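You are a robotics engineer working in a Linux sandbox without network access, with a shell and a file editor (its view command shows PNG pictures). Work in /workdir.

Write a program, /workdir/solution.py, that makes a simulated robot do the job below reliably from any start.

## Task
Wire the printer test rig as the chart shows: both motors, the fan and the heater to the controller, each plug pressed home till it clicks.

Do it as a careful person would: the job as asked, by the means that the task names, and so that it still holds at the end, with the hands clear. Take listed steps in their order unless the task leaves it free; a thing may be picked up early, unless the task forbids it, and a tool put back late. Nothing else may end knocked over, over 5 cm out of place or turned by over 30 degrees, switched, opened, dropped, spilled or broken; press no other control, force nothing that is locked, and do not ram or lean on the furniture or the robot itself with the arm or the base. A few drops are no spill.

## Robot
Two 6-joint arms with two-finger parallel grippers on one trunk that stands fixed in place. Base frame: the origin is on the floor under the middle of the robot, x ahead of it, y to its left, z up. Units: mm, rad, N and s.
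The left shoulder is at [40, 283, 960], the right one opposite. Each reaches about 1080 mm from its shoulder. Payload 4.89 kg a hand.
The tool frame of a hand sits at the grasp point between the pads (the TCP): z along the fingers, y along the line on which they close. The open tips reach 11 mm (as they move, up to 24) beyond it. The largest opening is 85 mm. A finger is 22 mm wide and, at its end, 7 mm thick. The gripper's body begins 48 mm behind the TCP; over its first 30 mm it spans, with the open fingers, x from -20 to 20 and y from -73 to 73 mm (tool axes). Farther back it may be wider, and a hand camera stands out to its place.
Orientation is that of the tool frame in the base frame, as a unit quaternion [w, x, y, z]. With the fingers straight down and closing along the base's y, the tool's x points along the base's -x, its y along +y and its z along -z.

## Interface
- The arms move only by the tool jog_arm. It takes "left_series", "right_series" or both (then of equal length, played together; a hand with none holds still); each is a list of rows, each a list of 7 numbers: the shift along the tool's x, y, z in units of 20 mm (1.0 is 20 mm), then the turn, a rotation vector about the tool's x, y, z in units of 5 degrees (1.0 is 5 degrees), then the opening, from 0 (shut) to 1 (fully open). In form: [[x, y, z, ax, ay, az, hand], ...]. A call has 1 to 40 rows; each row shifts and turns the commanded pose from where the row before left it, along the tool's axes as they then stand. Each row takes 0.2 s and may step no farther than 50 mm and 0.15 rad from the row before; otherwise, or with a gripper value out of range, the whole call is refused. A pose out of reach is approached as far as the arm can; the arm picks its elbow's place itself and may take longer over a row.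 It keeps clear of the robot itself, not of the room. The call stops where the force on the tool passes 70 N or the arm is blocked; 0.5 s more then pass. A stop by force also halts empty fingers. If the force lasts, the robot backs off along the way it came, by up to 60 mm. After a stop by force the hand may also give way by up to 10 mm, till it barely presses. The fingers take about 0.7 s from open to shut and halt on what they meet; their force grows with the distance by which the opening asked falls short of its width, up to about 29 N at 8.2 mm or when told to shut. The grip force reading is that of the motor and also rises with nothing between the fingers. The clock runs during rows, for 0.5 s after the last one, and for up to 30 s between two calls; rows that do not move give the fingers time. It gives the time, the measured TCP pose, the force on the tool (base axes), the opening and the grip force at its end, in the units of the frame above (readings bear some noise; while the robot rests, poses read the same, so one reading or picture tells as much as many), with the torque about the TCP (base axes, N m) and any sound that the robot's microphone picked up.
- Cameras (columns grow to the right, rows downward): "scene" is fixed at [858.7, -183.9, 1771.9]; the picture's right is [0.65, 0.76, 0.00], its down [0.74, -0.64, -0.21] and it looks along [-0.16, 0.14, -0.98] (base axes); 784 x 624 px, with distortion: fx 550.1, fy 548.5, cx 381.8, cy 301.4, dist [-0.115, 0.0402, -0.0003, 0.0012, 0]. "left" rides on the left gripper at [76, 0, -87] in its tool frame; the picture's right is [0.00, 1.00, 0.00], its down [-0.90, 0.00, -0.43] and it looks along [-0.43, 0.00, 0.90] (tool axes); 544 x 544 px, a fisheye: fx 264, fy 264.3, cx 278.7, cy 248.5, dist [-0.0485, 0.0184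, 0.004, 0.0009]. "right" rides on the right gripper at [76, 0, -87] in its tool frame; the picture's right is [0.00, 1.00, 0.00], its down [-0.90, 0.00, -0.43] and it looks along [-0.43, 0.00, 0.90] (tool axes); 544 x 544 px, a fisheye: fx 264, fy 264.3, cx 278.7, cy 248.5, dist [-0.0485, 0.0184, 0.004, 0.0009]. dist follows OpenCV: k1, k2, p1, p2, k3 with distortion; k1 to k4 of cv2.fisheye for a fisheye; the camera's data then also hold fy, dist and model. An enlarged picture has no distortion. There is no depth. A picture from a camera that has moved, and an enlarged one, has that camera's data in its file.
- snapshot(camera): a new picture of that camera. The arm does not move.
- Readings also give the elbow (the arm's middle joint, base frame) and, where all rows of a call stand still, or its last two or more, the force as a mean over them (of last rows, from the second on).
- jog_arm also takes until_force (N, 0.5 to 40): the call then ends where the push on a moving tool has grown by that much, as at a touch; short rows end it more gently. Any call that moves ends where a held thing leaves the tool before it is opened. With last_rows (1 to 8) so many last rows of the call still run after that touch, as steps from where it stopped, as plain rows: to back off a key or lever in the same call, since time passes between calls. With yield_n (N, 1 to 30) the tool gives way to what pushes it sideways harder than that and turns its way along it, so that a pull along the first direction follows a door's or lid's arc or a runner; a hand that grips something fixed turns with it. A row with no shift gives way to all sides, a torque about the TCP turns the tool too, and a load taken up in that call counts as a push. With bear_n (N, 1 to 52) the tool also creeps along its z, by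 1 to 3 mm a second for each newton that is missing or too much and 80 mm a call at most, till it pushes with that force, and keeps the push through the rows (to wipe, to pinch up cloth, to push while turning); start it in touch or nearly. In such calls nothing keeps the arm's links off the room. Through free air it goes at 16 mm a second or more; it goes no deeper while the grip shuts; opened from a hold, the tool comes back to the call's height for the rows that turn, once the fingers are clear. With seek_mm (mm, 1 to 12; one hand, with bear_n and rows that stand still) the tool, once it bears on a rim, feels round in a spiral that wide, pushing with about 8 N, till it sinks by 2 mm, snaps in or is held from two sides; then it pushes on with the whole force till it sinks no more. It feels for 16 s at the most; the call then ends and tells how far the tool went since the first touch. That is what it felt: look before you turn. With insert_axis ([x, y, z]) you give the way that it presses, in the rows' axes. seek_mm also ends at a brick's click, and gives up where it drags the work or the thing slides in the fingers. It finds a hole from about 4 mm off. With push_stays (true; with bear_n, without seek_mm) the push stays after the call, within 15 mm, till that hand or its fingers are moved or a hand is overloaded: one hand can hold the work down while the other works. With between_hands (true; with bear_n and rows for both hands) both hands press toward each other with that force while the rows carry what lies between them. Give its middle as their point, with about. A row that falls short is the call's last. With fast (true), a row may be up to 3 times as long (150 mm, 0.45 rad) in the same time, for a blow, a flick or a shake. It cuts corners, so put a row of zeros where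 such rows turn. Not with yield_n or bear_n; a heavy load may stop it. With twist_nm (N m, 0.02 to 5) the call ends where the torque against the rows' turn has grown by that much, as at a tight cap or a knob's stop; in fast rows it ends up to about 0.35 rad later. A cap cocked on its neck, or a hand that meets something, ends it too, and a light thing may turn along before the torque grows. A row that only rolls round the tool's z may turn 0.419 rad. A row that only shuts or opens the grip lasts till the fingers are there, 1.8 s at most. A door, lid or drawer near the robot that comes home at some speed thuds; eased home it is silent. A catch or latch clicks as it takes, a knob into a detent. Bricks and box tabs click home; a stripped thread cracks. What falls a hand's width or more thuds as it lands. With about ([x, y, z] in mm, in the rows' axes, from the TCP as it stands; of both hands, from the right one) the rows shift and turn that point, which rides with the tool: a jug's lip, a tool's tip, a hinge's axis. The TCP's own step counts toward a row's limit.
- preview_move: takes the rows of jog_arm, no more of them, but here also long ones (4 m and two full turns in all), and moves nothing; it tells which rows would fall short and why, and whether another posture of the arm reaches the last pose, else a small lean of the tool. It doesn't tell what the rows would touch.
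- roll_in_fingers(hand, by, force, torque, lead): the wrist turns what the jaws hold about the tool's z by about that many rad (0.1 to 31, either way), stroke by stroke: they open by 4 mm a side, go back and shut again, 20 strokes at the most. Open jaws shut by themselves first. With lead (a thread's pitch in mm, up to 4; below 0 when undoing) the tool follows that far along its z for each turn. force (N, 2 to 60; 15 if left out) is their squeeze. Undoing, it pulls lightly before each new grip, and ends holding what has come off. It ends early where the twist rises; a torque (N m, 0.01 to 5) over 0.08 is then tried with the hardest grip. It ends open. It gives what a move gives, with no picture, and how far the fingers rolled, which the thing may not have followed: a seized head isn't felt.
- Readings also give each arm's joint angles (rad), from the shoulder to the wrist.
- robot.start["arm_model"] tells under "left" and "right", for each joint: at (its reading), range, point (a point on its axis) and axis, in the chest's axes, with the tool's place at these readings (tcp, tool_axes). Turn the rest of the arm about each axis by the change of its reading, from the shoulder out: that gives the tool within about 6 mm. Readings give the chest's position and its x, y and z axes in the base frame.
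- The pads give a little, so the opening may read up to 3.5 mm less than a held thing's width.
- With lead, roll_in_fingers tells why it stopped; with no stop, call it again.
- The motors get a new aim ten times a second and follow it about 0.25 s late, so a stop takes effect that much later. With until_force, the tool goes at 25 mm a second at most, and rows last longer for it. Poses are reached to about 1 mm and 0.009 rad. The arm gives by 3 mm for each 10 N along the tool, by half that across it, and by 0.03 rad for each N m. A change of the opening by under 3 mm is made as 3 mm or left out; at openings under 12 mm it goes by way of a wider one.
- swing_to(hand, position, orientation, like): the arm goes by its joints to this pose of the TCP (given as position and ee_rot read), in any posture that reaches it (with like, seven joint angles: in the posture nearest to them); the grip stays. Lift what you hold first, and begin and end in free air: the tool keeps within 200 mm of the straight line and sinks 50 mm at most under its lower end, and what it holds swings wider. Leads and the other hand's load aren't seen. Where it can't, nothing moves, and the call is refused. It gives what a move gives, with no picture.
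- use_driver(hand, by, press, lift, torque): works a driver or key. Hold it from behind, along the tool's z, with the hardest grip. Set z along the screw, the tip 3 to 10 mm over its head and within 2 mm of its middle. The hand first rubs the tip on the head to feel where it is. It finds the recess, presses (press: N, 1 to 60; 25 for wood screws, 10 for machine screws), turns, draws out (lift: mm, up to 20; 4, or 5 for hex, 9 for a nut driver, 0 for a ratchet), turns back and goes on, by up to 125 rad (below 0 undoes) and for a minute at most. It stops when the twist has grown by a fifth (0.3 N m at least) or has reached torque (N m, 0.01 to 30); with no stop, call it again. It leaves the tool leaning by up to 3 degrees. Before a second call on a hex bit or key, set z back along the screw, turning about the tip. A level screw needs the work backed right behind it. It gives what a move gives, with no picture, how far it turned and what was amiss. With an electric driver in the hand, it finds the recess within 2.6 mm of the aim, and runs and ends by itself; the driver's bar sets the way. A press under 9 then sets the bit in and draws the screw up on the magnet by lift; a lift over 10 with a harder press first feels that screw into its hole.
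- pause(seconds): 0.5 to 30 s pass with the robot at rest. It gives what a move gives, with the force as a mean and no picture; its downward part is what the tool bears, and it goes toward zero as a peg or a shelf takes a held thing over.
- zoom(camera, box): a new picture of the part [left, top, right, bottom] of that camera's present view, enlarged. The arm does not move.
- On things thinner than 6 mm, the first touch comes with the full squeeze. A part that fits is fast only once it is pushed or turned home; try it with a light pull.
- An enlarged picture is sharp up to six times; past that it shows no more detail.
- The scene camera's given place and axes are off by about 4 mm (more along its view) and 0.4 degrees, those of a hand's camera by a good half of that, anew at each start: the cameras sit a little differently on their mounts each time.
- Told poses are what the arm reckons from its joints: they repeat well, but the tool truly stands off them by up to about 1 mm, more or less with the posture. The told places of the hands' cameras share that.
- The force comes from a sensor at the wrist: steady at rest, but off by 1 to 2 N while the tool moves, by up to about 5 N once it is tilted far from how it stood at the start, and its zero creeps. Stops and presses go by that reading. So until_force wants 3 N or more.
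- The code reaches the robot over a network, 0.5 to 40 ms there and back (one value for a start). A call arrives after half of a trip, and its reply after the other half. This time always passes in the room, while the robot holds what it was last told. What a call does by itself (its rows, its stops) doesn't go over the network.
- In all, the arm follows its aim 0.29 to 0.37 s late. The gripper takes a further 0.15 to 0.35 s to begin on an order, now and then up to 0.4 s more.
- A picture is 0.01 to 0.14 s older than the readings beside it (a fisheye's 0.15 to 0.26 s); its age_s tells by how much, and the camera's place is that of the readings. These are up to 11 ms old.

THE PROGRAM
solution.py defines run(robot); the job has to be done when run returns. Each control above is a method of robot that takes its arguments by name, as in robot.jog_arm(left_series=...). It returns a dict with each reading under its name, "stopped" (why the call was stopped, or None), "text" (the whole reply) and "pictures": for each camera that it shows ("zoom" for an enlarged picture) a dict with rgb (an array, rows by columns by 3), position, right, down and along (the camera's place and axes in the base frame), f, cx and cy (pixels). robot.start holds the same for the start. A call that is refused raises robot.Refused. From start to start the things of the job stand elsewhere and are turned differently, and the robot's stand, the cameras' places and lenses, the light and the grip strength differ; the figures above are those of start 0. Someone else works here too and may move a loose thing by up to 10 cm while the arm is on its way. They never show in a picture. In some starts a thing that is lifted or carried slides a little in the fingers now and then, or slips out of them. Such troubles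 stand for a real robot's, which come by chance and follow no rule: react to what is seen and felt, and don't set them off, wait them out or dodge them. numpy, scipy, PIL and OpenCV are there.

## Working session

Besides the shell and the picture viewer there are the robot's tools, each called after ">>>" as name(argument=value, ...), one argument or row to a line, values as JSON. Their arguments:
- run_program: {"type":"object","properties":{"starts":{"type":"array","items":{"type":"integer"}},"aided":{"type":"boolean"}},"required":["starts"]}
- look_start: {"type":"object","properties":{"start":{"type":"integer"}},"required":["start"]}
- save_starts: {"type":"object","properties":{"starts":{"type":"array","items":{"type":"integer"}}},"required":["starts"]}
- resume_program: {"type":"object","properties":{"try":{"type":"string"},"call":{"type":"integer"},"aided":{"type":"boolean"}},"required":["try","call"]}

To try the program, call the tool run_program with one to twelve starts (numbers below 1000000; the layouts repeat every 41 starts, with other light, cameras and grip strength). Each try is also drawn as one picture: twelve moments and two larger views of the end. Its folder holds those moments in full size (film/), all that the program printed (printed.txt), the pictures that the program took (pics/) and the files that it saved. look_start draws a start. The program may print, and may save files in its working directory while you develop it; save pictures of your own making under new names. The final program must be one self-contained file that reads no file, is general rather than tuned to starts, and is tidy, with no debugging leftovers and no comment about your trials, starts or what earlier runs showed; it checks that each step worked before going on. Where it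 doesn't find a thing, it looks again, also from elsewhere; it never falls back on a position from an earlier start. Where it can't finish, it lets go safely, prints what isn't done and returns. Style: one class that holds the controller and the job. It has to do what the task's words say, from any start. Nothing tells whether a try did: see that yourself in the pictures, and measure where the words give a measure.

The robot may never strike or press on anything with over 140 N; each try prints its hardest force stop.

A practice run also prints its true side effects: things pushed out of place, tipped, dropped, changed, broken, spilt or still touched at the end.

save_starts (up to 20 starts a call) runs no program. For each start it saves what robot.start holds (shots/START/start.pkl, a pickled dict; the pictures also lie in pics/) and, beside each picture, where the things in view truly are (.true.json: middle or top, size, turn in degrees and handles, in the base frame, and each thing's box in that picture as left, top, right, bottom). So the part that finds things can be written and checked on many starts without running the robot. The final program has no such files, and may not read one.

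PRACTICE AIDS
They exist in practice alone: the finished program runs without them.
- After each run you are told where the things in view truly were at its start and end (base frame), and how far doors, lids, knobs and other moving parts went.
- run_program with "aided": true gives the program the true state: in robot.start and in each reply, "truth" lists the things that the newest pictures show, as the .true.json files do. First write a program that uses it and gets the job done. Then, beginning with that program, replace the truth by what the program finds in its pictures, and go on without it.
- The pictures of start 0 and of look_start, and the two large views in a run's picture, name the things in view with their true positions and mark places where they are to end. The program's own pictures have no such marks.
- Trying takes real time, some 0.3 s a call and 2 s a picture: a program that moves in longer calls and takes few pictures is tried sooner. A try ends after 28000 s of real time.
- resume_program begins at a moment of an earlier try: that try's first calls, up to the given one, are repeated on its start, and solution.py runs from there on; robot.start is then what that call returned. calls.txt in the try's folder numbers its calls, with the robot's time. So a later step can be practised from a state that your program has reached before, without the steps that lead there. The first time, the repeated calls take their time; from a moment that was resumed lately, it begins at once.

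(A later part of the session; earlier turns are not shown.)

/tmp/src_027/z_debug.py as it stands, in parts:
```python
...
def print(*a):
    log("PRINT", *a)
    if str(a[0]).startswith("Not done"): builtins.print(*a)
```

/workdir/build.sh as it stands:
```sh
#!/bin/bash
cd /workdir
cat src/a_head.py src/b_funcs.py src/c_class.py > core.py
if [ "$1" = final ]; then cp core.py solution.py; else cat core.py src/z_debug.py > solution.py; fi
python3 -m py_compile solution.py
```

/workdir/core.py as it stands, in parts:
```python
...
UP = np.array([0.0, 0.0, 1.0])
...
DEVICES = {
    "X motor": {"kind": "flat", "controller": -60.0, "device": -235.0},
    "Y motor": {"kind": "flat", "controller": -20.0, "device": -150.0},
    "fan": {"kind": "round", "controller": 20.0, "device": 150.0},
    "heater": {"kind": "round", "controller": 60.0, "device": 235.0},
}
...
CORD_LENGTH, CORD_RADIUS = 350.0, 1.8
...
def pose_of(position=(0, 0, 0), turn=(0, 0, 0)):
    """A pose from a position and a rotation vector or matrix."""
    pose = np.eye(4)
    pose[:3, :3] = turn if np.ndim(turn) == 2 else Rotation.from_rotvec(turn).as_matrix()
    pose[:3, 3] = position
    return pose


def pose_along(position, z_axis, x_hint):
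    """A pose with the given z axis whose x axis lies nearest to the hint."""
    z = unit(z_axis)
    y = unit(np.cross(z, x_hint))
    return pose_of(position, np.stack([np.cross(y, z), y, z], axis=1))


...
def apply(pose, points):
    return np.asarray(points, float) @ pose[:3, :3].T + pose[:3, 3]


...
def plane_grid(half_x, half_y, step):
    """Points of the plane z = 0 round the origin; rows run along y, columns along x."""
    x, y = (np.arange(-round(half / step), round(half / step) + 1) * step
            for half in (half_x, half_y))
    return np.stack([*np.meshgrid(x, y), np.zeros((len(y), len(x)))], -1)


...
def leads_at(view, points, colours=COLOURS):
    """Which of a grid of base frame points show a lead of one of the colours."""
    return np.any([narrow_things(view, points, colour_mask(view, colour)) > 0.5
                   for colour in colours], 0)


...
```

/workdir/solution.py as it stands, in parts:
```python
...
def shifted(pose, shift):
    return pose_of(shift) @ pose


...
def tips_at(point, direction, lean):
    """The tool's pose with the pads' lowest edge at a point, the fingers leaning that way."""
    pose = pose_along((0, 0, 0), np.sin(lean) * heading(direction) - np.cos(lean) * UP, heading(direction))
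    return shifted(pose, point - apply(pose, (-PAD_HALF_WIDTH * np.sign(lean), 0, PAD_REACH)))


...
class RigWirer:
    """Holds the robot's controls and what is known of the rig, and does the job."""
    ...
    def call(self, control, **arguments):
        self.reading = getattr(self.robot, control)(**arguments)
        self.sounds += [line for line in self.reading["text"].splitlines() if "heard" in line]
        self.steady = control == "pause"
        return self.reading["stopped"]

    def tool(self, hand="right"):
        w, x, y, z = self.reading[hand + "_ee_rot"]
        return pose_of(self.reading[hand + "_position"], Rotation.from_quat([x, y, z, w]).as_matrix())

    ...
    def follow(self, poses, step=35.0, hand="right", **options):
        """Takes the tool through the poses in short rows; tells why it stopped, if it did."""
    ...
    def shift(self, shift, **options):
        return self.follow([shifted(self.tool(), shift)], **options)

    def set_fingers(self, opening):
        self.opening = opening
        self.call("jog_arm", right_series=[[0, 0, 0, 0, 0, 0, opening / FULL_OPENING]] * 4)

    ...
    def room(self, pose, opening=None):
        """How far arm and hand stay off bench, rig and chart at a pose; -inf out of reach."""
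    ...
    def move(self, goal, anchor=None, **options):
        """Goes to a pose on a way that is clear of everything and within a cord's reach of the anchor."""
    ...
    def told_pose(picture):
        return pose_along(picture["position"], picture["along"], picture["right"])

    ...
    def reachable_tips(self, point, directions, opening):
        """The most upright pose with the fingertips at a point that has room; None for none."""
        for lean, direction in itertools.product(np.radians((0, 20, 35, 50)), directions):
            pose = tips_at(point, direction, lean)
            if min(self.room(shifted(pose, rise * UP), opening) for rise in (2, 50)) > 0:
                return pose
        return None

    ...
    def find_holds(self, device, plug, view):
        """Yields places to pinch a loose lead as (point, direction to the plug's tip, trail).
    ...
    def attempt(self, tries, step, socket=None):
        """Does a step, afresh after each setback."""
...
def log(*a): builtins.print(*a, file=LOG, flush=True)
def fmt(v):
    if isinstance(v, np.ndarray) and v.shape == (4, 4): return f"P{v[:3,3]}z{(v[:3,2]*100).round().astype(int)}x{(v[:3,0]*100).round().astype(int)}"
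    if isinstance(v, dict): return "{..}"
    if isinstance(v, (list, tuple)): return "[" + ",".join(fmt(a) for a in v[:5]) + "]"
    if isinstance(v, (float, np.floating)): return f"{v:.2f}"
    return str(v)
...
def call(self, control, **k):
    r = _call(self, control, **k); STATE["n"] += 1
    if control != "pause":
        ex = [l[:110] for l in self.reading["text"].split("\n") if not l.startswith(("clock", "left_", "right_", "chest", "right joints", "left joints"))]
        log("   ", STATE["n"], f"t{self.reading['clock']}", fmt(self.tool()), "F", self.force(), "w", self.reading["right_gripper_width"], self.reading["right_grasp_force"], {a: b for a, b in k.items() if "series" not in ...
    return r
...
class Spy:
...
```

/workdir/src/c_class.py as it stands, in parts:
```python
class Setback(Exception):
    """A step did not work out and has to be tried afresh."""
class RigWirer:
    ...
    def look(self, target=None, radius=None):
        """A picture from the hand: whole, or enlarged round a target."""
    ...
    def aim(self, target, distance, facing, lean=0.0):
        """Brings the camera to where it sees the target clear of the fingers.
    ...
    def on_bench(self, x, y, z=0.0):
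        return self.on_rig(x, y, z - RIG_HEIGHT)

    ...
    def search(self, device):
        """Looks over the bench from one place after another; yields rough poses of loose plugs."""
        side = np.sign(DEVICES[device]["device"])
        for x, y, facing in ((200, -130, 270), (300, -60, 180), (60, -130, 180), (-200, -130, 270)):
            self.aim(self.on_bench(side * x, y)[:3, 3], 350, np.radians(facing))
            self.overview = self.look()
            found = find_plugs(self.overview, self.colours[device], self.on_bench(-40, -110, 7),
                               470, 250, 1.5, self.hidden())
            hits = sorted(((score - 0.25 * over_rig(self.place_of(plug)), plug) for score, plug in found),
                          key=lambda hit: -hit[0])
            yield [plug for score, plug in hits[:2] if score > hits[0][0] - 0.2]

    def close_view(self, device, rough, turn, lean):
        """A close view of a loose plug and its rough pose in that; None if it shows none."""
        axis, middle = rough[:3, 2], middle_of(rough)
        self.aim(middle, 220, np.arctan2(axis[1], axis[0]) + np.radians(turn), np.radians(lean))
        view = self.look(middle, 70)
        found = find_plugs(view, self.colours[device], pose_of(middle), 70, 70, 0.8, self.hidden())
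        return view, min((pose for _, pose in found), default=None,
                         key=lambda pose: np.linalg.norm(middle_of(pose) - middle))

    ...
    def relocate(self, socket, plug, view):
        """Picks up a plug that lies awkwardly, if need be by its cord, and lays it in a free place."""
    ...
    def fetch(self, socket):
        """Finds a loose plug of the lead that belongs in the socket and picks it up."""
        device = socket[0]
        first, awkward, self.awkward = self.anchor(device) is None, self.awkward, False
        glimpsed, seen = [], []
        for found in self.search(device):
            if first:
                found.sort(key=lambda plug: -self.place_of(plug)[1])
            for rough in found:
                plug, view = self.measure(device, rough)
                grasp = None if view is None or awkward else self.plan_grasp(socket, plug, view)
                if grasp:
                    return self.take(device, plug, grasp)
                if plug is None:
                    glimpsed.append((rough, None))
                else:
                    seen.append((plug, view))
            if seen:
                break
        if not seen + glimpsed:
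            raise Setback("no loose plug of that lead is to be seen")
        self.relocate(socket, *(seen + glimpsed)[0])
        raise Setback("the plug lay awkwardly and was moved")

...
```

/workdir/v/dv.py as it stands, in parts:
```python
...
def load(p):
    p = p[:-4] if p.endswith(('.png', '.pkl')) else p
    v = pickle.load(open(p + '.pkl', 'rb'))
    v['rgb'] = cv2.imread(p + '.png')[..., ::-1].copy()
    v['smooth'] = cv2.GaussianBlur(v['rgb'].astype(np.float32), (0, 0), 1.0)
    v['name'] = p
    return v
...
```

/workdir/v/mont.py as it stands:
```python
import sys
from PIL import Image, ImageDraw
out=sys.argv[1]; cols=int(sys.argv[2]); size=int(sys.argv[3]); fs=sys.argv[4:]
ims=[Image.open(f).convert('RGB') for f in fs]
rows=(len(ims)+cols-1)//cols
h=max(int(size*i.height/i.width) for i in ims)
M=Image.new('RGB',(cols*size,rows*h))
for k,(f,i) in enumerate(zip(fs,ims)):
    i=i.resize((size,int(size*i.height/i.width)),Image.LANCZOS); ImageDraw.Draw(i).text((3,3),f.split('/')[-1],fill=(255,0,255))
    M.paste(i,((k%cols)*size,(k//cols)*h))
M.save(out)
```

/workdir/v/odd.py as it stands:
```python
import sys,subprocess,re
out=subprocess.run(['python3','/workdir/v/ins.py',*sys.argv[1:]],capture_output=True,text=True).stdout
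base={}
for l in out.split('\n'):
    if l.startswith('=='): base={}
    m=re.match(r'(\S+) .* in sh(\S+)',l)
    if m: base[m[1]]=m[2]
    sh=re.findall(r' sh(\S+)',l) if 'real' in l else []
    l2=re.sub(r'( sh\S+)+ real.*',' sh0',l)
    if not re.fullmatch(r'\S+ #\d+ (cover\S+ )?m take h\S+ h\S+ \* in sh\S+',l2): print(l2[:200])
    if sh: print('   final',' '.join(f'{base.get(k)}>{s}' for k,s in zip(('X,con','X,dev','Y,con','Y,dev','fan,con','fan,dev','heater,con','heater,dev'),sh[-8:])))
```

```bash
cd /workdir && python3 v/odd.py runs/031_*; for R in runs/031_*; do awk '/> relocate/{f=1} /! connect/{if(f)print; f=0} f{print}' $R/log.txt | grep -v "pic v\|truth\|^! " | cut -c1-170; done
```

```text
== runs/031_start47
heater,con #303 m RELOCATE#312 !'the plug lay awkwardly and was moved')
   final -0.1>-0.2 0.37>0.15 -0.1>0.08 -0.4>-0.2 0.25>0.42 0.21>0.39 0.47>0.72 0.58>0.42
== runs/031_start82
fan,con #224 m RELOCATE#233 !'the plug lay awkwardly and was moved')
heater,con #330 cover10@066 m RELOCATE#339 !'the plug lay awkwardly and was moved')
   final -0.0>0.06 0.40>0.68 0.15>-0.2 0.12>0.28 0.65>0.73 0.44>0.72 0.79>0.46 0.77>0.54

> relocate [heater,controller] P[916.9 -21.2 746.7]z[-33 -94   0]x[  0   0 100] {..} #312
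> plan_relocation [heater,controller] P[916.9 -21.2 746.7]z[-33 -94   0]x[  0   0 100] {..} #312
< finger_room [45.00,45.00]
< plan_relocation [26.00,P[921.6  -7.8 768. ]z[ 11  32 -94]x[31 89 34],P[921.6  -7.8 838. ]z[ 11  32 -94]x[31 89 34],[P[ 878.7 -141.7  843.9]z[-17  30 -94]x[-47  81  34],
    313 t508.7 P[921.2  -7.7 818.2]z[ 11  32 -94]x[31 89 34] F [ 1.3 -0.4  0.7] w 25.6 0.1 
    314 t510.0 P[920.9  -7.7 773.5]z[ 11  32 -94]x[31 89 34] F [ 1.2 -0.2  0.7] w 25.6 0.0 
    315 t511.9 P[922.6  -7.9 766.5]z[ 12  32 -94]x[31 89 35] F [ 1.2 -0.3  0. ] w 25.6 0.1 {'until_force': 3}
    316 t513.8 P[922.6  -7.9 766.9]z[ 12  32 -94]x[31 89 35] F [1.2 0.2 1.2] w 13.7 25.1 
    317 t517.4 P[921.6  -7.8 837.6]z[ 11  32 -94]x[31 89 34] F [ 1.2  0.2 -0.1] w 13.7 25.2 {'until_force': 6}
    318 t523.7 P[ 878.3 -141.3  844. ]z[-18  30 -94]x[-47  82  34] F [ 0.5 -0.2  1. ] w 13.7 24.9 {'until_force': 7}
    319 t527.4 P[ 878.9 -141.7  773.4]z[-17  30 -94]x[-47  82  34] F [ 0.7 -0.8  0.4] w 13.7 24.6 {'until_force': 6}
    320 t529.3 P[ 878.9 -141.6  773.4]z[-17  30 -94]x[-47  82  34] F [ 0.7 -0.9  0.5] w 26.4 0.0 
    321 t530.6 P[ 879.2 -141.6  843.3]z[-16  30 -94]x[-47  82  34] F [ 1.1 -0.9  0.1] w 26.4 0.0 
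> relocate [fan,controller] P[1020.6 -131.7  746.1]z[ 60 -80   0]x[  0   0 100] {..} #233
> plan_relocation [fan,controller] P[1020.6 -131.7  746.1]z[ 60 -80   0]x[  0   0 100] {..} #233
< finger_room [45.00,45.00]
    234 t360.2 P[947.7 -96.4 959.4]z[ 16  20 -97]x[  3 -98 -20] F [ 0.4  0.3 -0.3] w 25.6 0.2 
    237 t363.6 P[ 957.  -178.8  937.6]z[ 16  55 -82]x[-21 -79 -57] F [-0.3  0.5  0.1] w 25.6 0.0 
    240 t368.8 P[882.3 -82.  938.7]z[ 57   1 -82]x[-82   0 -57] F [-0.4 -0.7 -1.5] w 25.6 0.1 
< plan_relocation [19.00,P[987.  -86.2 766. ]z[ 47 -32 -82]x[ 68 -46  57],P[987.  -86.2 842.4]z[ 47 -32 -82]x[ 68 -46  57],[P[937.3 -98.2 849.4]z[ 57  -5 -82]x[82 -7 57],
    243 t375.4 P[986.7 -88.2 816.5]z[ 47 -33 -82]x[ 68 -46  57] F [-1.4 -0.2 -2.2] w 18.9 0.1 
    244 t376.7 P[987.9 -85.7 772.6]z[ 47 -33 -82]x[ 68 -46  57] F [-0.7 -0.4 -1.4] w 18.9 0.0 
    245 t378.8 P[986.9 -86.  765.6]z[ 48 -32 -82]x[ 68 -46  58] F [-0.8 -0.4 -0.9] w 18.9 0.1 {'until_force': 3} stopped in row 6 (right hand): the force on the tool chan
    246 t380.9 P[986.9 -86.  765.6]z[ 48 -32 -82]x[ 68 -46  58] F [-0.8  0.4 -1.8] w 2.1 28.4 
    247 t384.6 P[987.2 -85.6 842.6]z[ 47 -32 -82]x[ 68 -46  57] F [-1.2  0.  -2. ] w 2.1 28.9 {'until_force': 6}
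    248 t387.4 P[937.7 -98.6 849.2]z[ 57  -5 -82]x[81 -8 57] F [-0.2 -0.1 -2.2] w 2.1 28.8 {'until_force': 7}
    249 t391.3 P[918.9 -88.  772.5]z[ 57  -5 -82]x[81 -7 58] F [-0.8  0.4 -1.7] w 2.1 28.7 {'until_force': 6}
    250 t393.4 P[918.9 -88.1 772.5]z[ 57  -5 -82]x[81 -7 58] F [-1.3  0.  -1.8] w 26.0 0.0 
    251 t394.4 P[918.7 -87.3 842.4]z[ 57  -5 -82]x[82 -7 57] F [-1.3  0.2 -2. ] w 26.0 0.2 
> relocate [heater,controller] P[1083.7  -10.3  746.1]z[ 99 -14   0]x[  0   0 100] {..} #339
> plan_relocation [heater,controller] P[1083.7  -10.3  746.1]z[ 99 -14   0]x[  0   0 100] {..} #339
< finger_room [45.00,45.00]
    340 t543.0 P[952.8 -33.  949.1]z[ 31  27 -91]x[  7 -96 -26] F [-0.6 -0.1 -0.4] w 25.6 0.1 
    343 t546.3 P[970.9 -88.8 938.1]z[ 29  50 -82]x[-41 -70 -58] F [0.  0.5 0.5] w 25.6 0.0 
    346 t550.0 P[921.6  -1.1 938.9]z[ 57   0 -82]x[-82   0 -57] F [-0.4 -0.2 -1.4] w 25.6 0.0 
< plan_relocation [19.00,P[1003.6    1.2  763.9]z[ 76 -11 -64]x[64 -9 77],P[1003.6    1.2  856.5]z[ 76 -11 -64]x[64 -9 77],[P[ 885.2 -123.9  863.5]z[ 66 -38 -64]x[ 56 -32
    349 t557.4 P[1002.6    1.1  813.5]z[ 76 -11 -64]x[64 -9 76] F [-1.5  0.4 -2.2] w 18.9 0.1 
    350 t558.6 P[1003.8    1.7  769.8]z[ 76 -11 -64]x[64 -9 77] F [-1.5  0.9 -1.7] w 18.9 0.0 
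    351 t560.4 P[1004.4    1.   763.3]z[ 76 -11 -64]x[64 -9 77] F [-0.6 -0.2 -1.3] w 18.9 0.2 {'until_force': 3}
    352 t562.3 P[1003.2    1.   763.4]z[ 76 -11 -64]x[64 -9 77] F [-0.3  0.   0.2] w 2.1 28.8 
    353 t566.7 P[1003.5    1.1  855.7]z[ 76 -11 -64]x[64 -9 77] F [-1.5  0.8 -2.7] w 2.1 28.5 {'until_force': 6}
    354 t574.2 P[ 885.2 -124.   863.3]z[ 66 -38 -64]x[ 56 -32  76] F [-1.5  0.9 -2.7] w 2.1 28.9 {'until_force': 7}
    355 t578.9 P[ 859.8 -109.3  771.4]z[ 66 -38 -64]x[ 56 -32  76] F [-1.2  1.1 -2.9] w 2.1 28.6 {'until_force': 6}
    356 t580.7 P[ 859.8 -109.3  771.4]z[ 66 -38 -64]x[ 56 -32  76] F [-1.1  0.5 -2.6] w 26.0 0.0 
    357 t582.1 P[ 860.1 -109.2  841.3]z[ 66 -38 -64]x[ 56 -32  77] F [-0.8  0.8 -3.2] w 26.0 0.0 
```

```bash
cd /workdir && python3 - <<'E'
import glob,pickle,numpy as np,re
res={}
for run in sorted(glob.glob('runs/02[789]_*')+glob.glob('runs/03*')):
    n=int(re.search(r'start(\d+)',run)[1])
    for f in sorted(glob.glob(run+'/d/*_fetch.truth')):
        rig=pickle.load(open(f[:-6]+'.pkl','rb'))['rig']
        for t in pickle.load(open(f,'rb')):
            if 'plug' in t['name'] and t['centre'][2]<785:
                p=np.array(t['centre'])-rig[:3,3]; res.setdefault(n%41,[]).append((*p[:2],t['centre'][2],t['centre'][1]))
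for k in sorted(res):
    a=np.array(res[k]); print(k,a.min(0).round(),a.max(0).round())
E
python3 v/mont.py /tmp/m.png 2 700 runs/031_start82/d/v001*.png runs/031_start82/d/v069*.png
```

```text
0 [-350. -245.  746. -163.] [418. -61. 748.  20.]
1 [-333. -256.  746. -274.] [ 295.  -85.  747. -104.]
2 [-370. -239.  746. -157.] [368. -66. 748.  16.]
3 [-363. -271.  746. -189.] [279.  33. 751. 115.]
4 [-366. -258.  746. -176.] [333. -96. 751. -14.]
5 [-368. -235.  746. -252.] [291. -35. 747. -53.]
6 [-338. -276.  746. -194.] [242. -46. 748.  35.]
7 [-363. -216.  746.  -34.] [312. -75. 748. 107.]
8 [-363. -219.  746. -138.] [327. -91. 747. -10.]
9 [-347. -235.  746. -153.] [329. -22. 747.  60.]
10 [-314. -245.  746.  -63.] [334. -13. 748. 169.]
11 [-360. -213.  746. -231.] [361. -65. 747. -83.]
12 [-269. -271.  746. -190.] [238. -88. 748.  -7.]
13 [-229. -245.  746. -163.] [273. -93. 748. -11.]
14 [-282. -262.  746. -180.] [381. -98. 747. -16.]
15 [-383. -261.  746. -179.] [326.  24. 751. 105.]
16 [-371. -280.  746. -249.] [234.  45. 748.  76.]
17 [-317. -209.  746. -128.] [359. -68. 750.  13.]
18 [-299. -227.  746. -145.] [331. -77. 747.   5.]
19 [-354. -230.  746. -148.] [333. -41. 747.  41.]
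```

View /tmp/m.png

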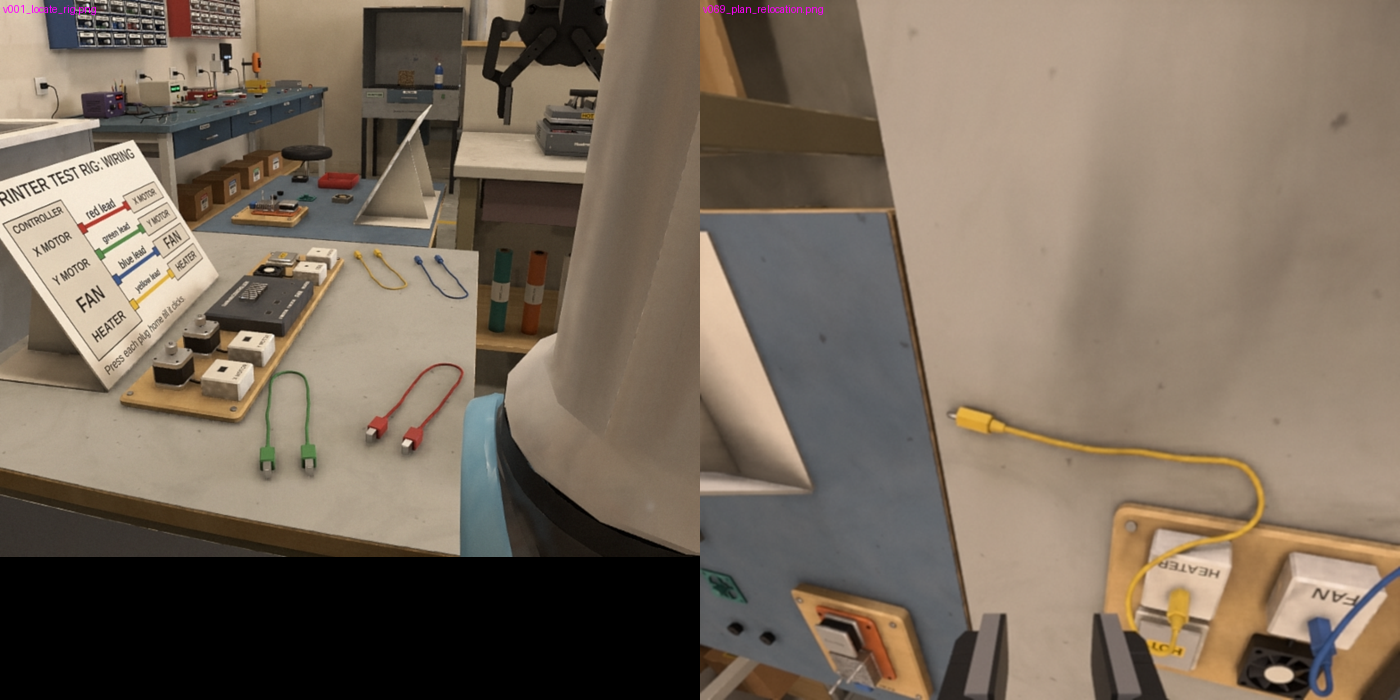

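```bash
cd /workdir && python3 - <<'E'
def sub(path, old, new):
    s=open(path).read(); assert s.count(old)==1,(path,old,s.count(old)); open(path,'w').write(s.replace(old,new))
C='src/c_class.py'
sub(C,'''        glimpsed, seen = [], []
        for found in self.search(device):
''','''        seen = []
        for found in self.search(device):
''')
sub(C,'''                if plug is None:
                    glimpsed.append((rough, None))
                else:
                    seen.append((plug, view))
            if seen:
                break
        if not seen + glimpsed:
            raise Setback("no loose plug of that lead is to be seen")
        self.relocate(socket, *(seen + glimpsed)[0])
''','''                if plug is not None:
                    seen.append((plug, view))
            if seen:
                break
        plug, view = seen[0] if seen else (self.cord_end(device), None)
        self.relocate(socket, plug, view)
''')
sub(C,'''    def close_view(self, device, rough, turn, lean):
''','''    def cord_end(self, device):
        """Guesses the pose of a plug that is out of sight from the outermost piece of its cord."""
        side = np.sign(DEVICES[device]["device"])
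        bench = self.on_bench(side * 200, -130, CORD_RADIUS)
        self.aim(bench[:3, 3], 350, np.radians(270))
        grid = apply(bench, plane_grid(220, 180, 1.5))
        cord = grid[leads_at(self.look(bench[:3, 3], 230), grid, {self.colours[device]})]
        if len(cord) < 60:
            raise Setback("no loose end of that lead is to be seen")
        outward = cord - self.on_bench(side * 100, -100, CORD_RADIUS)[:3, 3]
        end = np.argsort(np.linalg.norm(outward, axis=1))[-15]
        return pose_along(cord[end], outward[end], UP) @ pose_of((0, 0, 30))

    def close_view(self, device, rough, turn, lean):
''')
E
./build.sh; cat v/harness.py; grep -n "> connect\|> insert" runs/031_start82/log.txt | tail -6; sed -n 325,335p runs/031_start82/calls.txt | cut -c1-150
```

```text
import pickle
np.set_printoptions(precision=1, suppress=True, linewidth=200)
def bare(robot, rig, err=None):
    w = RigWirer.__new__(RigWirer)
    w.robot, w.reading, w.sounds, w.opening, w.steady = robot, robot.start, [], 0.0, False
    w.foot = np.array([60., -420., 960.]); w.rig = rig; w.seated = set(); w.white = np.ones(3); w.mount_error = np.eye(4)
    return w
def show(w, tag=""):
    print(tag, w.tool()[:3, 3], (w.tool()[:3, 2] * 100).round(1), "F", w.force(), "w", w.reading["right_gripper_width"], w.sounds, (w.reading["stopped"] or "")[:60]); w.sounds = []
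393:> insert [fan,controller] #271
424:> connect [heater,device] #291
452:> insert [heater,device] #309
483:> connect [heater,controller] #330
522:> connect [heater,controller] #359
550:> insert [heater,controller] #377
325 520.4 s jog_arm
326 521.8 s jog_arm
327 527.9 s jog_arm
328 529.1 s jog_arm
329 530.1 s pause
330 530.1 s zoom
331 532.1 s jog_arm
332 533.1 s pause
333 533.1 s zoom
334 535.2 s jog_arm
335 536.2 s pause
```

```bash
cd /workdir && cat > /tmp/h.py <<'E'

def run(robot):
    robot = Spy(robot)
    v = pickle.load(open("/workdir/runs/031_start82/d/v066_cords_on.pkl", "rb")) if os.path.exists("/workdir/runs/031_start82/d/v066_cords_on.pkl") else pickle.loads(BLOB)
    w = RigWirer.__new__(RigWirer)
    w.robot, w.setbacks, w.sounds, w.opening, w.steady = robot, (Setback, robot.Refused), [], 26.0, False
    w.call("pause", seconds=0.5)
    w.foot, w.other_foot = np.array([60., -420., 960.]), np.array([60., 420., 960.])
    w.lens = robot.snapshot(camera="right")["pictures"]["right"]
    w.mount = np.linalg.inv(w.tool()) @ w.told_pose(w.lens)
    w.mount_error, w.white, w.rig = np.linalg.inv(v["told"]) @ v["pose"], v["white"], v["rig"]
    w.colours = dict(zip(DEVICES, ("red", "green", "blue", "yellow")))
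    w.seated = {s: 1.5 for s in v["seated"]}
    w.blocked, w.used_spots, w.used_holds, w.overview, w.awkward, w.kind, w.gripped, w.held, w.crosswise = [], [], [], None, False, None, None, None, False
    s = ("heater", "controller")
    rough = next(w.search("heater"))[0]
    for point, axis, trail in w.find_holds("heater", rough, None):
        if trail > 130:
            pinch = w.reachable_tips(point - min(8, point[2] - 740) * UP, [np.arctan2(axis[1], axis[0])], 19)
            if pinch is not None and w.room(shifted(pinch, (60, 0, 3))) > 0: break
    w.opening = 19; w.move(shifted(pinch, 50 * UP)); w.follow([shifted(pinch, 6 * UP)]); w.follow([shifted(pinch, -2 * UP)], step=1.5, until_force=3); w.set_fingers(0)
    w.shift((0, 0, 3)); w.shift((60, 0, 0), step=5); w.set_fingers(26); w.shift(70 * UP)
    w.attempt(4, w.connect, s)
    for s in (("heater", "device"), s): w.attempt(1, w.inspect, s)
    builtins.print(w.seated.keys())
E
python3 - <<'E'
import pickle
v=pickle.load(open("/workdir/runs/031_start82/d/v066_cords_on.pkl","rb"))
blob=pickle.dumps({k:v[k] for k in ('told','pose','white','rig','seated')})
open('/workdir/solution.py','a').write(f"\nBLOB={blob!r}\n"+open('/tmp/h.py').read())
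E
```

```text
(no output)
```

>>> resume_program(
  try="031_start82",
  call=327,
  aided=true,
)

```text
start 82: the program crashed; ended at 541 s after 14 calls; force stops 0; side effects: none; picture: runs/032_start82/film.png
truly, at the start (base frame, mm): red lead middle [513.0, -173.0, 743.0]; red plug middle [400.0, -163.0, 747.0], turned -17.0 degrees; red plug middle [413.0, -121.0, 747.0], turned -8.0 degrees; green lead middle [443.0, -4.0, 743.0]; green plug middle [344.0, -58.0, 747.0], turned 16.0 degrees; green plug middle [330.0, -16.0, 747.0], turned -179.0 degrees; blue lead middle [909.0, -168.0, 742.0]; blue plug middle [1019.0, -149.0, 746.0], turned 159.0 degrees; blue plug middle [1003.0, -108.0, 746.0], turned -154.0 degrees; yellow lead middle [920.0, -49.0, 742.0]; yellow plug middle [1027.0, -19.0, 746.0], turned -137.0 degrees; yellow plug middle [1007.0, 20.0, 746.0], turned -159.0 degrees; wiring chart middle [617.0, 342.0, 873.0], turned 4.0 degrees
truly, at the end (base frame, mm): red lead middle [541.0, 98.0, 883.0]; red plug middle [620.0, 82.0, 790.0], turned 0.0 degrees; red plug middle [445.0, 82.0, 791.0], turned 0.0 degrees; green lead middle [605.0, 134.0, 817.0]; green plug middle [660.0, 82.0, 790.0], turned -180.0 degrees; green plug middle [530.0, 82.0, 790.0], turned 1.0 degrees; blue lead middle [774.0, 53.0, 797.0]; blue plug middle [700.0, 81.0, 792.0], turned -118.0 degrees; blue plug middle [830.0, 82.0, 792.0], turned -91.0 degrees; yellow lead middle [942.0, 29.0, 769.0]; yellow plug middle [1072.0, -8.0, 746.0], turned -98.0 degrees; yellow plug middle [915.0, 81.0, 792.0], turned -102.0 degrees
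Traceback (most recent call last):
  File "solution.py", line 1480, in run
    w.opening = 19; w.move(shifted(pinch, 50 * UP)); w.follow([shifted(pinch, 6 * UP)]); w.follow([shifted(pinch, -2 * UP)], step=1.5, until_force=3); w.set_fingers(0)
                           ~~~~~~~^^^^^^^^^^^^^^^^
  File "solution.py", line 91, in shifted
    return pose_of(shift) @ pose
           ~~~~~~~~~~~~~~~^~~~~~
ValueError: matmul: Input operand 1 does not have enough dimensions (has 0, gufunc core with signature (n?,k),(k,m?)->(n?,m?) requires 1)
```

```bash
cd /workdir && python3 - <<'E'
s=open('/workdir/solution.py').read()
a=s.index("    for point, axis, trail in w.find_holds(\"heater\", rough, None):"); b=s.index("    w.opening = 19; w.move")
s=s[:a]+'''    holds = [h for h in w.find_holds("heater", rough, None) if h[0][2] < 752 and h[0][1] < 20]
    point, axis, trail = min(holds, key=lambda h: abs(h[0][0] - 985))
    pinch = tips_at(point - min(8, point[2] - 740) * UP, np.arctan2(axis[1], axis[0]), np.radians(50))
'''+s[b:]
open('/workdir/solution.py','w').write(s)
E
```

```text
(no output)
```

>>> resume_program(
  try="031_start82",
  call=327,
  aided=true,
)

```text
start 82: the program crashed; ended at 673 s after 114 calls; force stops 0; side effects: none; picture: runs/033_start82/film.png
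truly, at the start (base frame, mm): red lead middle [513.0, -173.0, 743.0]; red plug middle [400.0, -163.0, 747.0], turned -17.0 degrees; red plug middle [413.0, -121.0, 747.0], turned -8.0 degrees; green lead middle [443.0, -4.0, 743.0]; green plug middle [344.0, -58.0, 747.0], turned 16.0 degrees; green plug middle [330.0, -16.0, 747.0], turned -179.0 degrees; blue lead middle [909.0, -168.0, 742.0]; blue plug middle [1019.0, -149.0, 746.0], turned 159.0 degrees; blue plug middle [1003.0, -108.0, 746.0], turned -154.0 degrees; yellow lead middle [920.0, -49.0, 742.0]; yellow plug middle [1027.0, -19.0, 746.0], turned -137.0 degrees; yellow plug middle [1007.0, 20.0, 746.0], turned -159.0 degrees; wiring chart middle [617.0, 342.0, 873.0], turned 4.0 degrees
truly, at the end (base frame, mm): red lead middle [541.0, 98.0, 883.0]; red plug middle [620.0, 82.0, 790.0], turned 0.0 degrees; red plug middle [445.0, 82.0, 791.0], turned 0.0 degrees; green lead middle [605.0, 134.0, 817.0]; green plug middle [660.0, 82.0, 790.0], turned -180.0 degrees; green plug middle [530.0, 82.0, 790.0], turned 1.0 degrees; blue lead middle [774.0, 53.0, 797.0]; blue plug middle [700.0, 81.0, 792.0], turned -118.0 degrees; blue plug middle [830.0, 82.0, 792.0], turned -91.0 degrees; yellow lead middle [977.0, 20.0, 768.0]; yellow plug middle [1125.0, -7.0, 746.0], turned -93.0 degrees; yellow plug middle [915.0, 82.0, 792.0], turned -102.0 degrees; wiring chart middle [617.0, 342.0, 873.0], turned 4.0 degrees
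Traceback (most recent call last):
  File "solution.py", line 1482, in run
    for s in (("heater", "device"), s): w.attempt(1, w.inspect, s)
                                        ~~~~~~~~~^^^^^^^^^^^^^^^^^
  File "solution.py", line 1347, in attempt
    return step(socket) if socket else step()
           ~~~~^^^^^^^^
  File "solution.py", line 1341, in inspect
    del self.seated[socket]
        ~~~~~~~~~~~^^^^^^^^
KeyError: ('heater', 'controller')
```

```bash
cd /workdir && R=runs/033_start82; grep -v "truth\|^! [fcr]" $R/log.txt | cut -c1-170 | awk '/> connect/{n++} n==1' | head -60; python3 v/mont.py /tmp/m.png 4 400 $(ls $R/d/*.png | sed -n 7,14p)
```

```text
> connect [heater,controller] #21
> cords_on [heater,controller] #21
    22 t563.5 P[739.   99.8 935.2]z[  0  14 -99]x[  0 -99 -14] F [-0.6  0.3 -0.1] w 26.0 0.0 
    pic v005_cords_on
< cords_on 9 0
> fetch [heater,controller] #24
    25 t566.4 P[838.8 -44.2 995.9]z[ 16   7 -98]x[   1 -100   -7] F [-0.6  0.5 -0.8] w 26.0 0.1 
    pic v006_fetch
    28 t571.0 P[922.7 -18.1 990. ]z[ 31  15 -94]x[-95   3 -31] F [-0.4 -0.2 -0.6] w 26.0 0.1 
    pic v007_fetch
    31 t573.7 P[ 763.2  -48.4 1000.1]z[   0    0 -100]x[-100    0    0] F [ 0.6  0.6 -0.9] w 26.0 0.1 
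    pic v008_fetch
    34 t577.8 P[480.3 -25.4 997.8]z[   0    0 -100]x[   0 -100    0] F [-0.4  0.5 -0.1] w 26.0 0.1 
    pic v009_fetch
    37 t581.7 P[838.  -44.7 998.7]z[ 16   7 -99]x[   1 -100   -7] F [-0.6 -0.1 -0.3] w 26.0 0.1 
    pic v010_fetch
PRINT heater controller: no loose end of that lead is to be seen
> recover [heater,controller] #39
    40 t584.2 P[838.2 -45.  998.3]z[ 16   7 -98]x[   1 -100   -7] F [-0.5 -0.1 -0.6] w 26.0 0.0 
    41 t585.6 P[ 838.4  -45.  1067.7]z[ 16   7 -98]x[   1 -100   -7] F [ 0.2 -0.1 -0.5] w 26.0 0.0 
```

View /tmp/m.png

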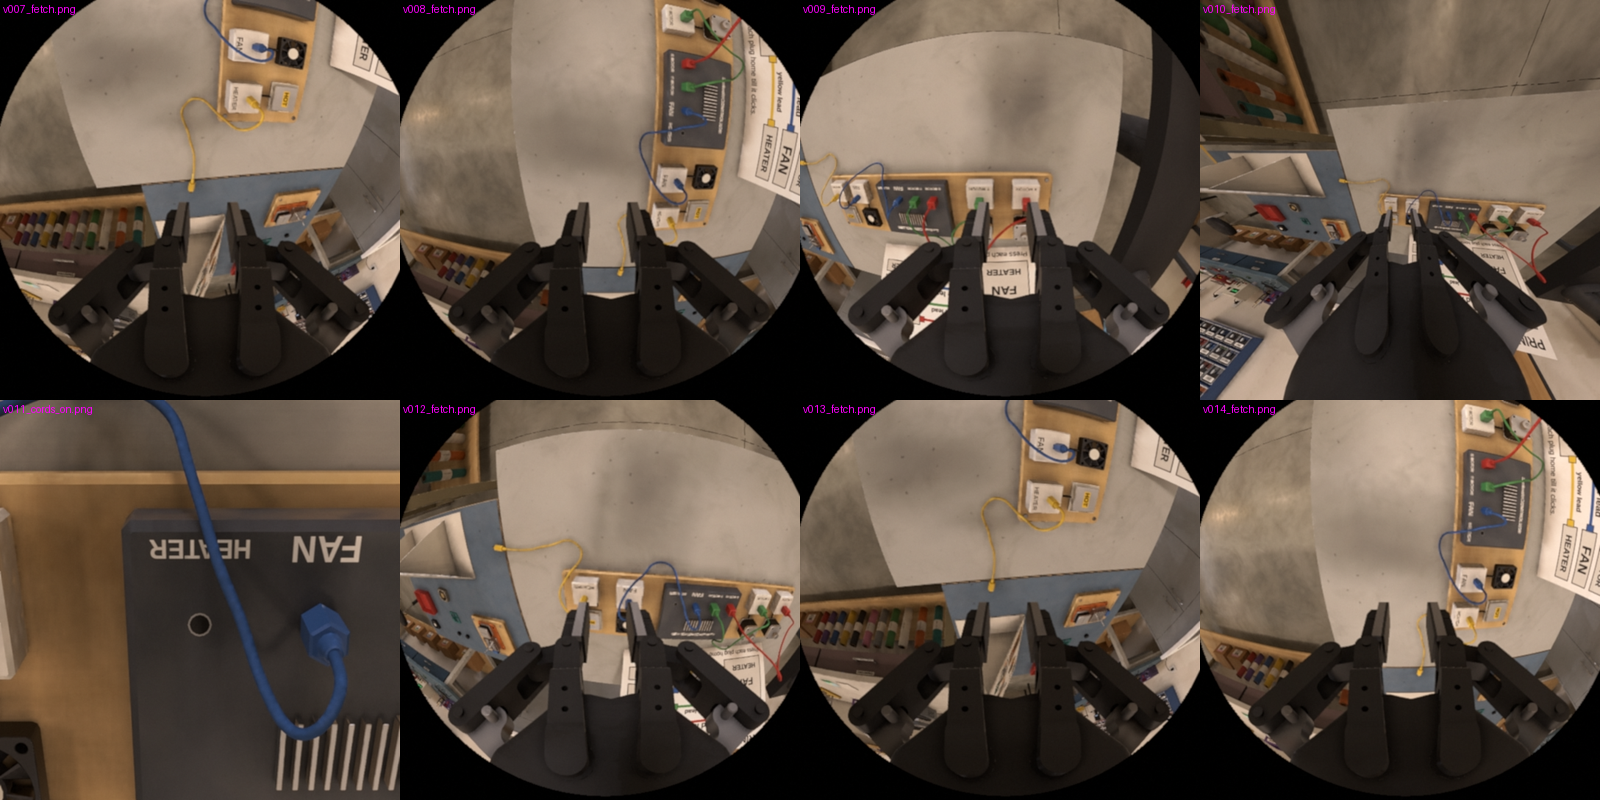

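```bash
cd /workdir && python3 - <<'E'
def sub(path, old, new):
    s=open(path).read(); assert s.count(old)==1,(path,old,s.count(old)); open(path,'w').write(s.replace(old,new))
C='src/c_class.py'
sub(C,"self.on_bench(-40, -110, 7),","self.on_bench(side * 40, -110, 7),")
sub(C,"leads_at(self.look(bench[:3, 3], 230), grid,","leads_at(self.look(), grid,")
s=open('/workdir/solution.py').read(); h=s[s.index("\nBLOB="):]
h=h.replace('''    w.attempt(4, w.connect, s)
    for s in (("heater", "device"), s): w.attempt(1, w.inspect, s)''','''    real = w.search
    def blind(device):
        for found in real(device):
            log("found", [fmt(p) for p in found]); yield []
    w.search = blind
    w.attempt(1, w.connect, s)
    w.search = real
    w.attempt(4, w.connect, s)
    for s in [k for k in w.seated if k[0] == "heater"]: w.attempt(1, w.inspect, s)''')
open('/tmp/h.py','w').write(h)
E
./build.sh; cat /tmp/h.py >> solution.py
```

```text
(no output)
```

>>> resume_program(
  try="031_start82",
  call=327,
  aided=true,
)

```text
start 82: the program ran to its end; ended at 726 s after 123 calls; force stops 0; side effects: none; picture: runs/034_start82/film.png
truly, at the start (base frame, mm): red lead middle [513.0, -173.0, 743.0]; red plug middle [400.0, -163.0, 747.0], turned -17.0 degrees; red plug middle [413.0, -121.0, 747.0], turned -8.0 degrees; green lead middle [443.0, -4.0, 743.0]; green plug middle [344.0, -58.0, 747.0], turned 16.0 degrees; green plug middle [330.0, -16.0, 747.0], turned -179.0 degrees; blue lead middle [909.0, -168.0, 742.0]; blue plug middle [1019.0, -149.0, 746.0], turned 159.0 degrees; blue plug middle [1003.0, -108.0, 746.0], turned -154.0 degrees; yellow lead middle [920.0, -49.0, 742.0]; yellow plug middle [1027.0, -19.0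, 746.0], turned -137.0 degrees; yellow plug middle [1007.0, 20.0, 746.0], turned -159.0 degrees; wiring chart middle [617.0, 342.0, 873.0], turned 4.0 degrees
truly, at the end (base frame, mm): red lead middle [541.0, 98.0, 883.0]; red plug middle [620.0, 82.0, 790.0], turned 0.0 degrees; red plug middle [445.0, 82.0, 791.0], turned 0.0 degrees; green lead middle [605.0, 134.0, 817.0]; green plug middle [660.0, 82.0, 790.0], turned -180.0 degrees; green plug middle [530.0, 82.0, 790.0], turned 1.0 degrees; blue lead middle [771.0, 52.0, 796.0]; blue plug middle [700.0, 81.0, 792.0], turned -118.0 degrees; blue plug middle [830.0, 82.0, 792.0], turned -91.0 degrees; yellow lead middle [811.0, 84.0, 842.0]; yellow plug middle [740.0, 81.0, 792.0], turned -25.0 degrees; yellow plug middle [915.0, 81.0, 795.0], turned -102.0 degrees; wiring chart middle [617.0, 342.0, 873.0], turned 4.0 degrees
dict_keys([('Y motor', 'device'), ('X motor', 'controller'), ('X motor', 'device'), ('Y motor', 'controller'), ('fan', 'controller'), ('fan', 'device'), ('heater', 'controller')])
```

```bash
cd /workdir && R=runs/034_start82; grep -v "truth\|^! [fcr]\|pic v" $R/log.txt | cut -c1-200 | awk '/> connect/{n++} n==1' | head -60; python3 v/ins.py $R
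```

```text
> connect [heater,controller] #21
> cords_on [heater,controller] #21
    22 t563.5 P[739.7  98.6 934.9]z[  0  14 -99]x[  0 -99 -14] F [-0.4  0.7 -0.3] w 26.5 0.0 
< cords_on 9 0
> fetch [heater,controller] #24
    25 t566.4 P[838.5 -44.  996.2]z[ 16   7 -98]x[   1 -100   -7] F [-0.5  0.5 -0.8] w 26.5 0.1 
found ['P[1109.4   -7.8  747.1]z[-100    0    0]x[  0   0 100]']
    28 t570.9 P[923.1 -18.2 990.9]z[ 31  15 -94]x[-95   3 -31] F [-0.4  0.2 -0.6] w 26.5 0.1 
found ['P[1134.3   -9.5  747.1]z[ 99 -13   0]x[  0   0 100]']
    31 t573.6 P[763.2 -48.4 998.9]z[   0    1 -100]x[-100    0    0] F [ 0.2  0.5 -0.7] w 26.5 0.0 
found ['P[1104.9   -7.8  747.1]z[-100    0    0]x[  0   0 100]']
    34 t577.8 P[479.9 -24.9 998.7]z[   0    0 -100]x[  -1 -100    0] F [-0.7  0.3 -0.3] w 26.5 0.1 
found ['P[1143.4   -7.8  747.1]z[100   0   0]x[  0   0 100]']
    37 t581.9 P[838.4 -43.  999.3]z[ 16   8 -98]x[   1 -100   -8] F [-0.1 -0.2 -0.8] w 26.5 0.0 
> relocate [heater,controller] P[959.2 140.5 741.9]z[75 66  0]x[  0   0 100] None #39
> plan_relocation [heater,controller] P[959.2 140.5 741.9]z[75 66  0]x[  0   0 100] None #39
    40 t584.4 P[879.   41.1 959. ]z[ 15  22 -96]x[  2 -98 -22] F [-0.3  0.3 -0.4] w 26.5 0.1 
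    43 t586.9 P[913.4 -40.5 939.3]z[  0  57 -82]x[  0 -82 -57] F [0.  0.4 1.3] w 26.5 0.0 
    46 t591.8 P[811.8  62.4 938.2]z[ 57   0 -82]x[-82   0 -57] F [-0.3  0.3 -1.9] w 26.5 0.0 
! plan_relocation Setback('an awkward plug cannot be reached')
PRINT heater controller: an awkward plug cannot be reached
> recover [heater,controller] #48
    49 t594.8 P[811.8  62.4 938.1]z[ 57   0 -82]x[-82   0 -57] F [-0.6  0.4 -1.5] w 26.5 0.1 
    50 t596.2 P[ 811.7   62.1 1007.6]z[ 57   0 -82]x[-82   0 -57] F [-0.6  0.  -1.6] w 26.5 0.0 
== runs/034_start82
heater,con #21 cover9@005 RELOCATE#39 !'an awkward plug cannot be reached')
heater,con #50 cover9@014 m RELOCATE#59 !"the arm was stopped: stopped in row 8 (right hand): the force on the tool changed
heater,con #77 THUD cover8@020 m take h024:.50 h025:.53 * in sh0.59 sh2.57 sh0.79
```

```bash
cd /workdir && R=runs/034_start82; grep -v "truth\|^! [fcr]" $R/log.txt | cut -c1-230 | awk '/> connect/{n++} n==2' | sed -n 8,40p;  grep -v "truth\|^! [fcr]" $R/log.txt | cut -c1-200 | awk '/> connect/{n++} n==3' | sed -n 1,32p; python3 v/mont.py /tmp/m.png 4 400 $R/d/v017*.png $R/d/v018*.png $R/d/v021*.png $R/d/v026*.png
```

```text
    pic v015_fetch
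> measure heater P[1137.3   -9.5  747.1]z[ 99 -13   0]x[  0   0 100] #56
    57 t606.7 P[1011.7  -39.7  818.1]z[ 61  31 -73]x[ 79 -20  58] F [-0.6  0.3 -1.4] w 26.5 0.0 
    pic v016_measure
< fit_plug [P[1137.8   -7.7  746.2]z[ 99 -10   0]x[  0   0 100],0.98]
< measure [P[1137.8   -7.7  746.2]z[ 99 -10   0]x[  0   0 100],{..}]
< finger_room [19.00,27.00]
> relocate [heater,controller] P[1137.8   -7.7  746.2]z[ 99 -10   0]x[  0   0 100] {..} #59
> plan_relocation [heater,controller] P[1137.8   -7.7  746.2]z[ 99 -10   0]x[  0   0 100] {..} #59
< finger_room [19.00,27.00]
    60 t611.0 P[974.6 -43.9 933.2]z[ 45  32 -83]x[ 11 -95 -30] F [-0.6  0.3 -0.6] w 26.5 0.1 
    pic v017_plan_relocation
    63 t613.5 P[1018.8 -112.1  924.7]z[ 27  61 -75]x[-11 -75 -65] F [-0.3  0.3  0.1] w 26.5 0.0 
    pic v018_plan_relocation
    66 t617.8 P[974.8  -0.5 938.9]z[ 58   0 -82]x[-82   1 -58] F [-0.7  0.3 -1. ] w 26.5 0.0 
    pic v019_plan_relocation
< plan_relocation [19.00,P[1041.9   -8.2  763.9]z[ 68  35 -64]x[57 29 77],P[1041.9   -8.2  875.7]z[ 68  35 -64]x[57 29 77],[P[ 915.4 -123.7  882.7]z[ 76  -7 -64]x[64 -6 77],P[ 904.1 -117.2  804.5]z[ 76  -7 -64]x[64 -6 77],P[ 882.1
    69 t624.5 P[1041.4   -8.2  813.4]z[ 68  35 -64]x[58 29 76] F [-0.8  0.3 -1.6] w 19.1 0.0 
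    70 t625.8 P[1042.3   -7.9  770. ]z[ 68  35 -64]x[57 29 76] F [-0.6  0.2 -0.9] w 19.1 0.0 
    71 t627.6 P[1042.4   -8.   763.4]z[ 68  35 -64]x[58 29 76] F [-1.3  0.1  0.6] w 19.1 0.1 {'until_force': 3}
    72 t629.9 P[1041.4   -7.8  763.5]z[ 68  35 -64]x[57 29 77] F [-0.7  1.5  1.6] w 2.1 28.7 
    73 t635.0 P[1042.5   -8.5  874.5]z[ 68  35 -64]x[57 29 76] F [-0.7  0.1 -1.7] w 2.1 29.0 {'until_force': 6}
    74 t643.7 P[ 940.2 -100.7  881.5]z[ 76   2 -65]x[ 23 -94  24] F [-1.3  1.9 -2. ] w 2.1 28.9 {'until_force': 7}
    75 t645.9 P[ 923.2 -111.7  881.7]z[ 77  -3 -64]x[ 55 -48  68] F [-1.1  3.5 -2.9] w 2.1 28.9 {'until_force': 7} stopped in row 8 (right hand): the force on the tool changed by as much as was asked; the commanded pose now l
PRINT heater controller: the arm was stopped: stopped in row 8 (right hand): the force on the tool changed by as much as was asked; the commanded pose now lies on the row's line, as far along as the tool got
> recover [heater,controller] #75
    76 t647.7 P[ 923.7 -112.4  881.4]z[ 77  -3 -64]x[ 55 -48  68] F [-1.1  2.4 -3.3] w 25.6 0.0 
    77 t649.1 P[ 924.2 -111.4  951.1]z[ 76  -2 -64]x[ 56 -48  68] F [-1.6  3.6 -4.2] w 25.2 0.0 
> connect [heater,controller] #77
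> cords_on [heater,controller] #77
    78 t652.2 P[738.7  98.4 933.2]z[  0  13 -99]x[  0 -99 -13] F [-0.4 -0.2  0.2] w 26.0 0.1  heard: thud
    pic v020_cords_on
< cords_on 8 0
> fetch [heater,controller] #80
    81 t655.1 P[838.7 -43.9 996.9]z[ 16   7 -98]x[   0 -100   -7] F [-0.5  0.1 -0.8] w 26.0 0.0 
    pic v021_fetch
> measure heater P[937.7 -16.2 747.1]z[98 17  0]x[  0   0 100] #83
    84 t659.5 P[880.7 -26.  875.2]z[   2    9 -100]x[100  -8   1] F [-0.3  0.3 -0.1] w 26.0 0.0 
    pic v022_measure
< fit_plug [P[936.9 -15.7 746.2]z[98 17  0]x[  0   0 100],0.92]
< measure [P[936.9 -15.7 746.2]z[98 17  0]x[  0   0 100],{..}]
< finger_room [45.00,45.00]
< plan_grasp [P[907.1 -22.  764.4]z[ 80  17 -57]x[57  6 82],P[ 2.6  0.  35.4]z[57  0 82]x[ 82   0 -57],21.00]
> take heater P[936.9 -15.7 746.2]z[98 17  0]x[  0   0 100] [P[907.1 -22.  764.4]z[ 80  17 -57]x[57  6 82],P[ 2.6  0.  35.4]z[57  0 82]x[ 82   0 -57],21.00] #86
    87 t664.0 P[907.2 -21.9 795.4]z[ 80  18 -58]x[58  7 81] F [-1.   0.6 -1.4] w 20.8 0.1 
    pic v023_take
< fit_plug [P[936.5 -16.1 746.2]z[98 18  0]x[  0   0 100],0.85]
    90 t666.7 P[906.2 -23.3 770. ]z[ 80  18 -57]x[57  6 82] F [-1.2  0.4 -1.8] w 20.8 0.1 {'until_force': 6}
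    91 t668.0 P[907.  -22.1 764.9]z[ 80  18 -57]x[57  6 82] F [-1.7  0.6 -1.7] w 20.8 0.1 {'until_force': 4}
    92 t670.0 P[907.  -22.1 764.9]z[ 80  18 -57]x[57  6 82] F [-1.3  0.6 -1.8] w 14.1 28.5 
    93 t671.8 P[907.1 -22.  834.8]z[ 80  18 -58]x[57  6 82] F [-1.1  0.3 -1.9] w 14.1 28.9 
> check_hold #93
    pic v024_check_hold
< fit_held [P[937.4 -15.8 814.8]z[ 97  19 -13]x[14 -3 99],0.00,0.50]
> insert [heater,controller] #95
> way_in [heater,controller] #95
< way_in [[ 4.3  2.5 -0. ],[-13.9  -8.    0. ],[0. 0. 0.]]
    96 t680.6 P[745.6 -22.1 883.2]z[  0  46 -89]x[  0 -89 -46] F [0.1 0.5 0.1] w 14.1 28.8 
    97 t682.6 P[743.9  68.2 883.2]z[  0  47 -88]x[  0 -88 -47] F [-0.2  0.1  0.6] w 14.1 29.1 
    98 t684.1 P[744.4  67.4 831.3]z[  0  47 -88]x[  0 -88 -47] F [0.1 0.1 0.4] w 14.1 28.9 
```

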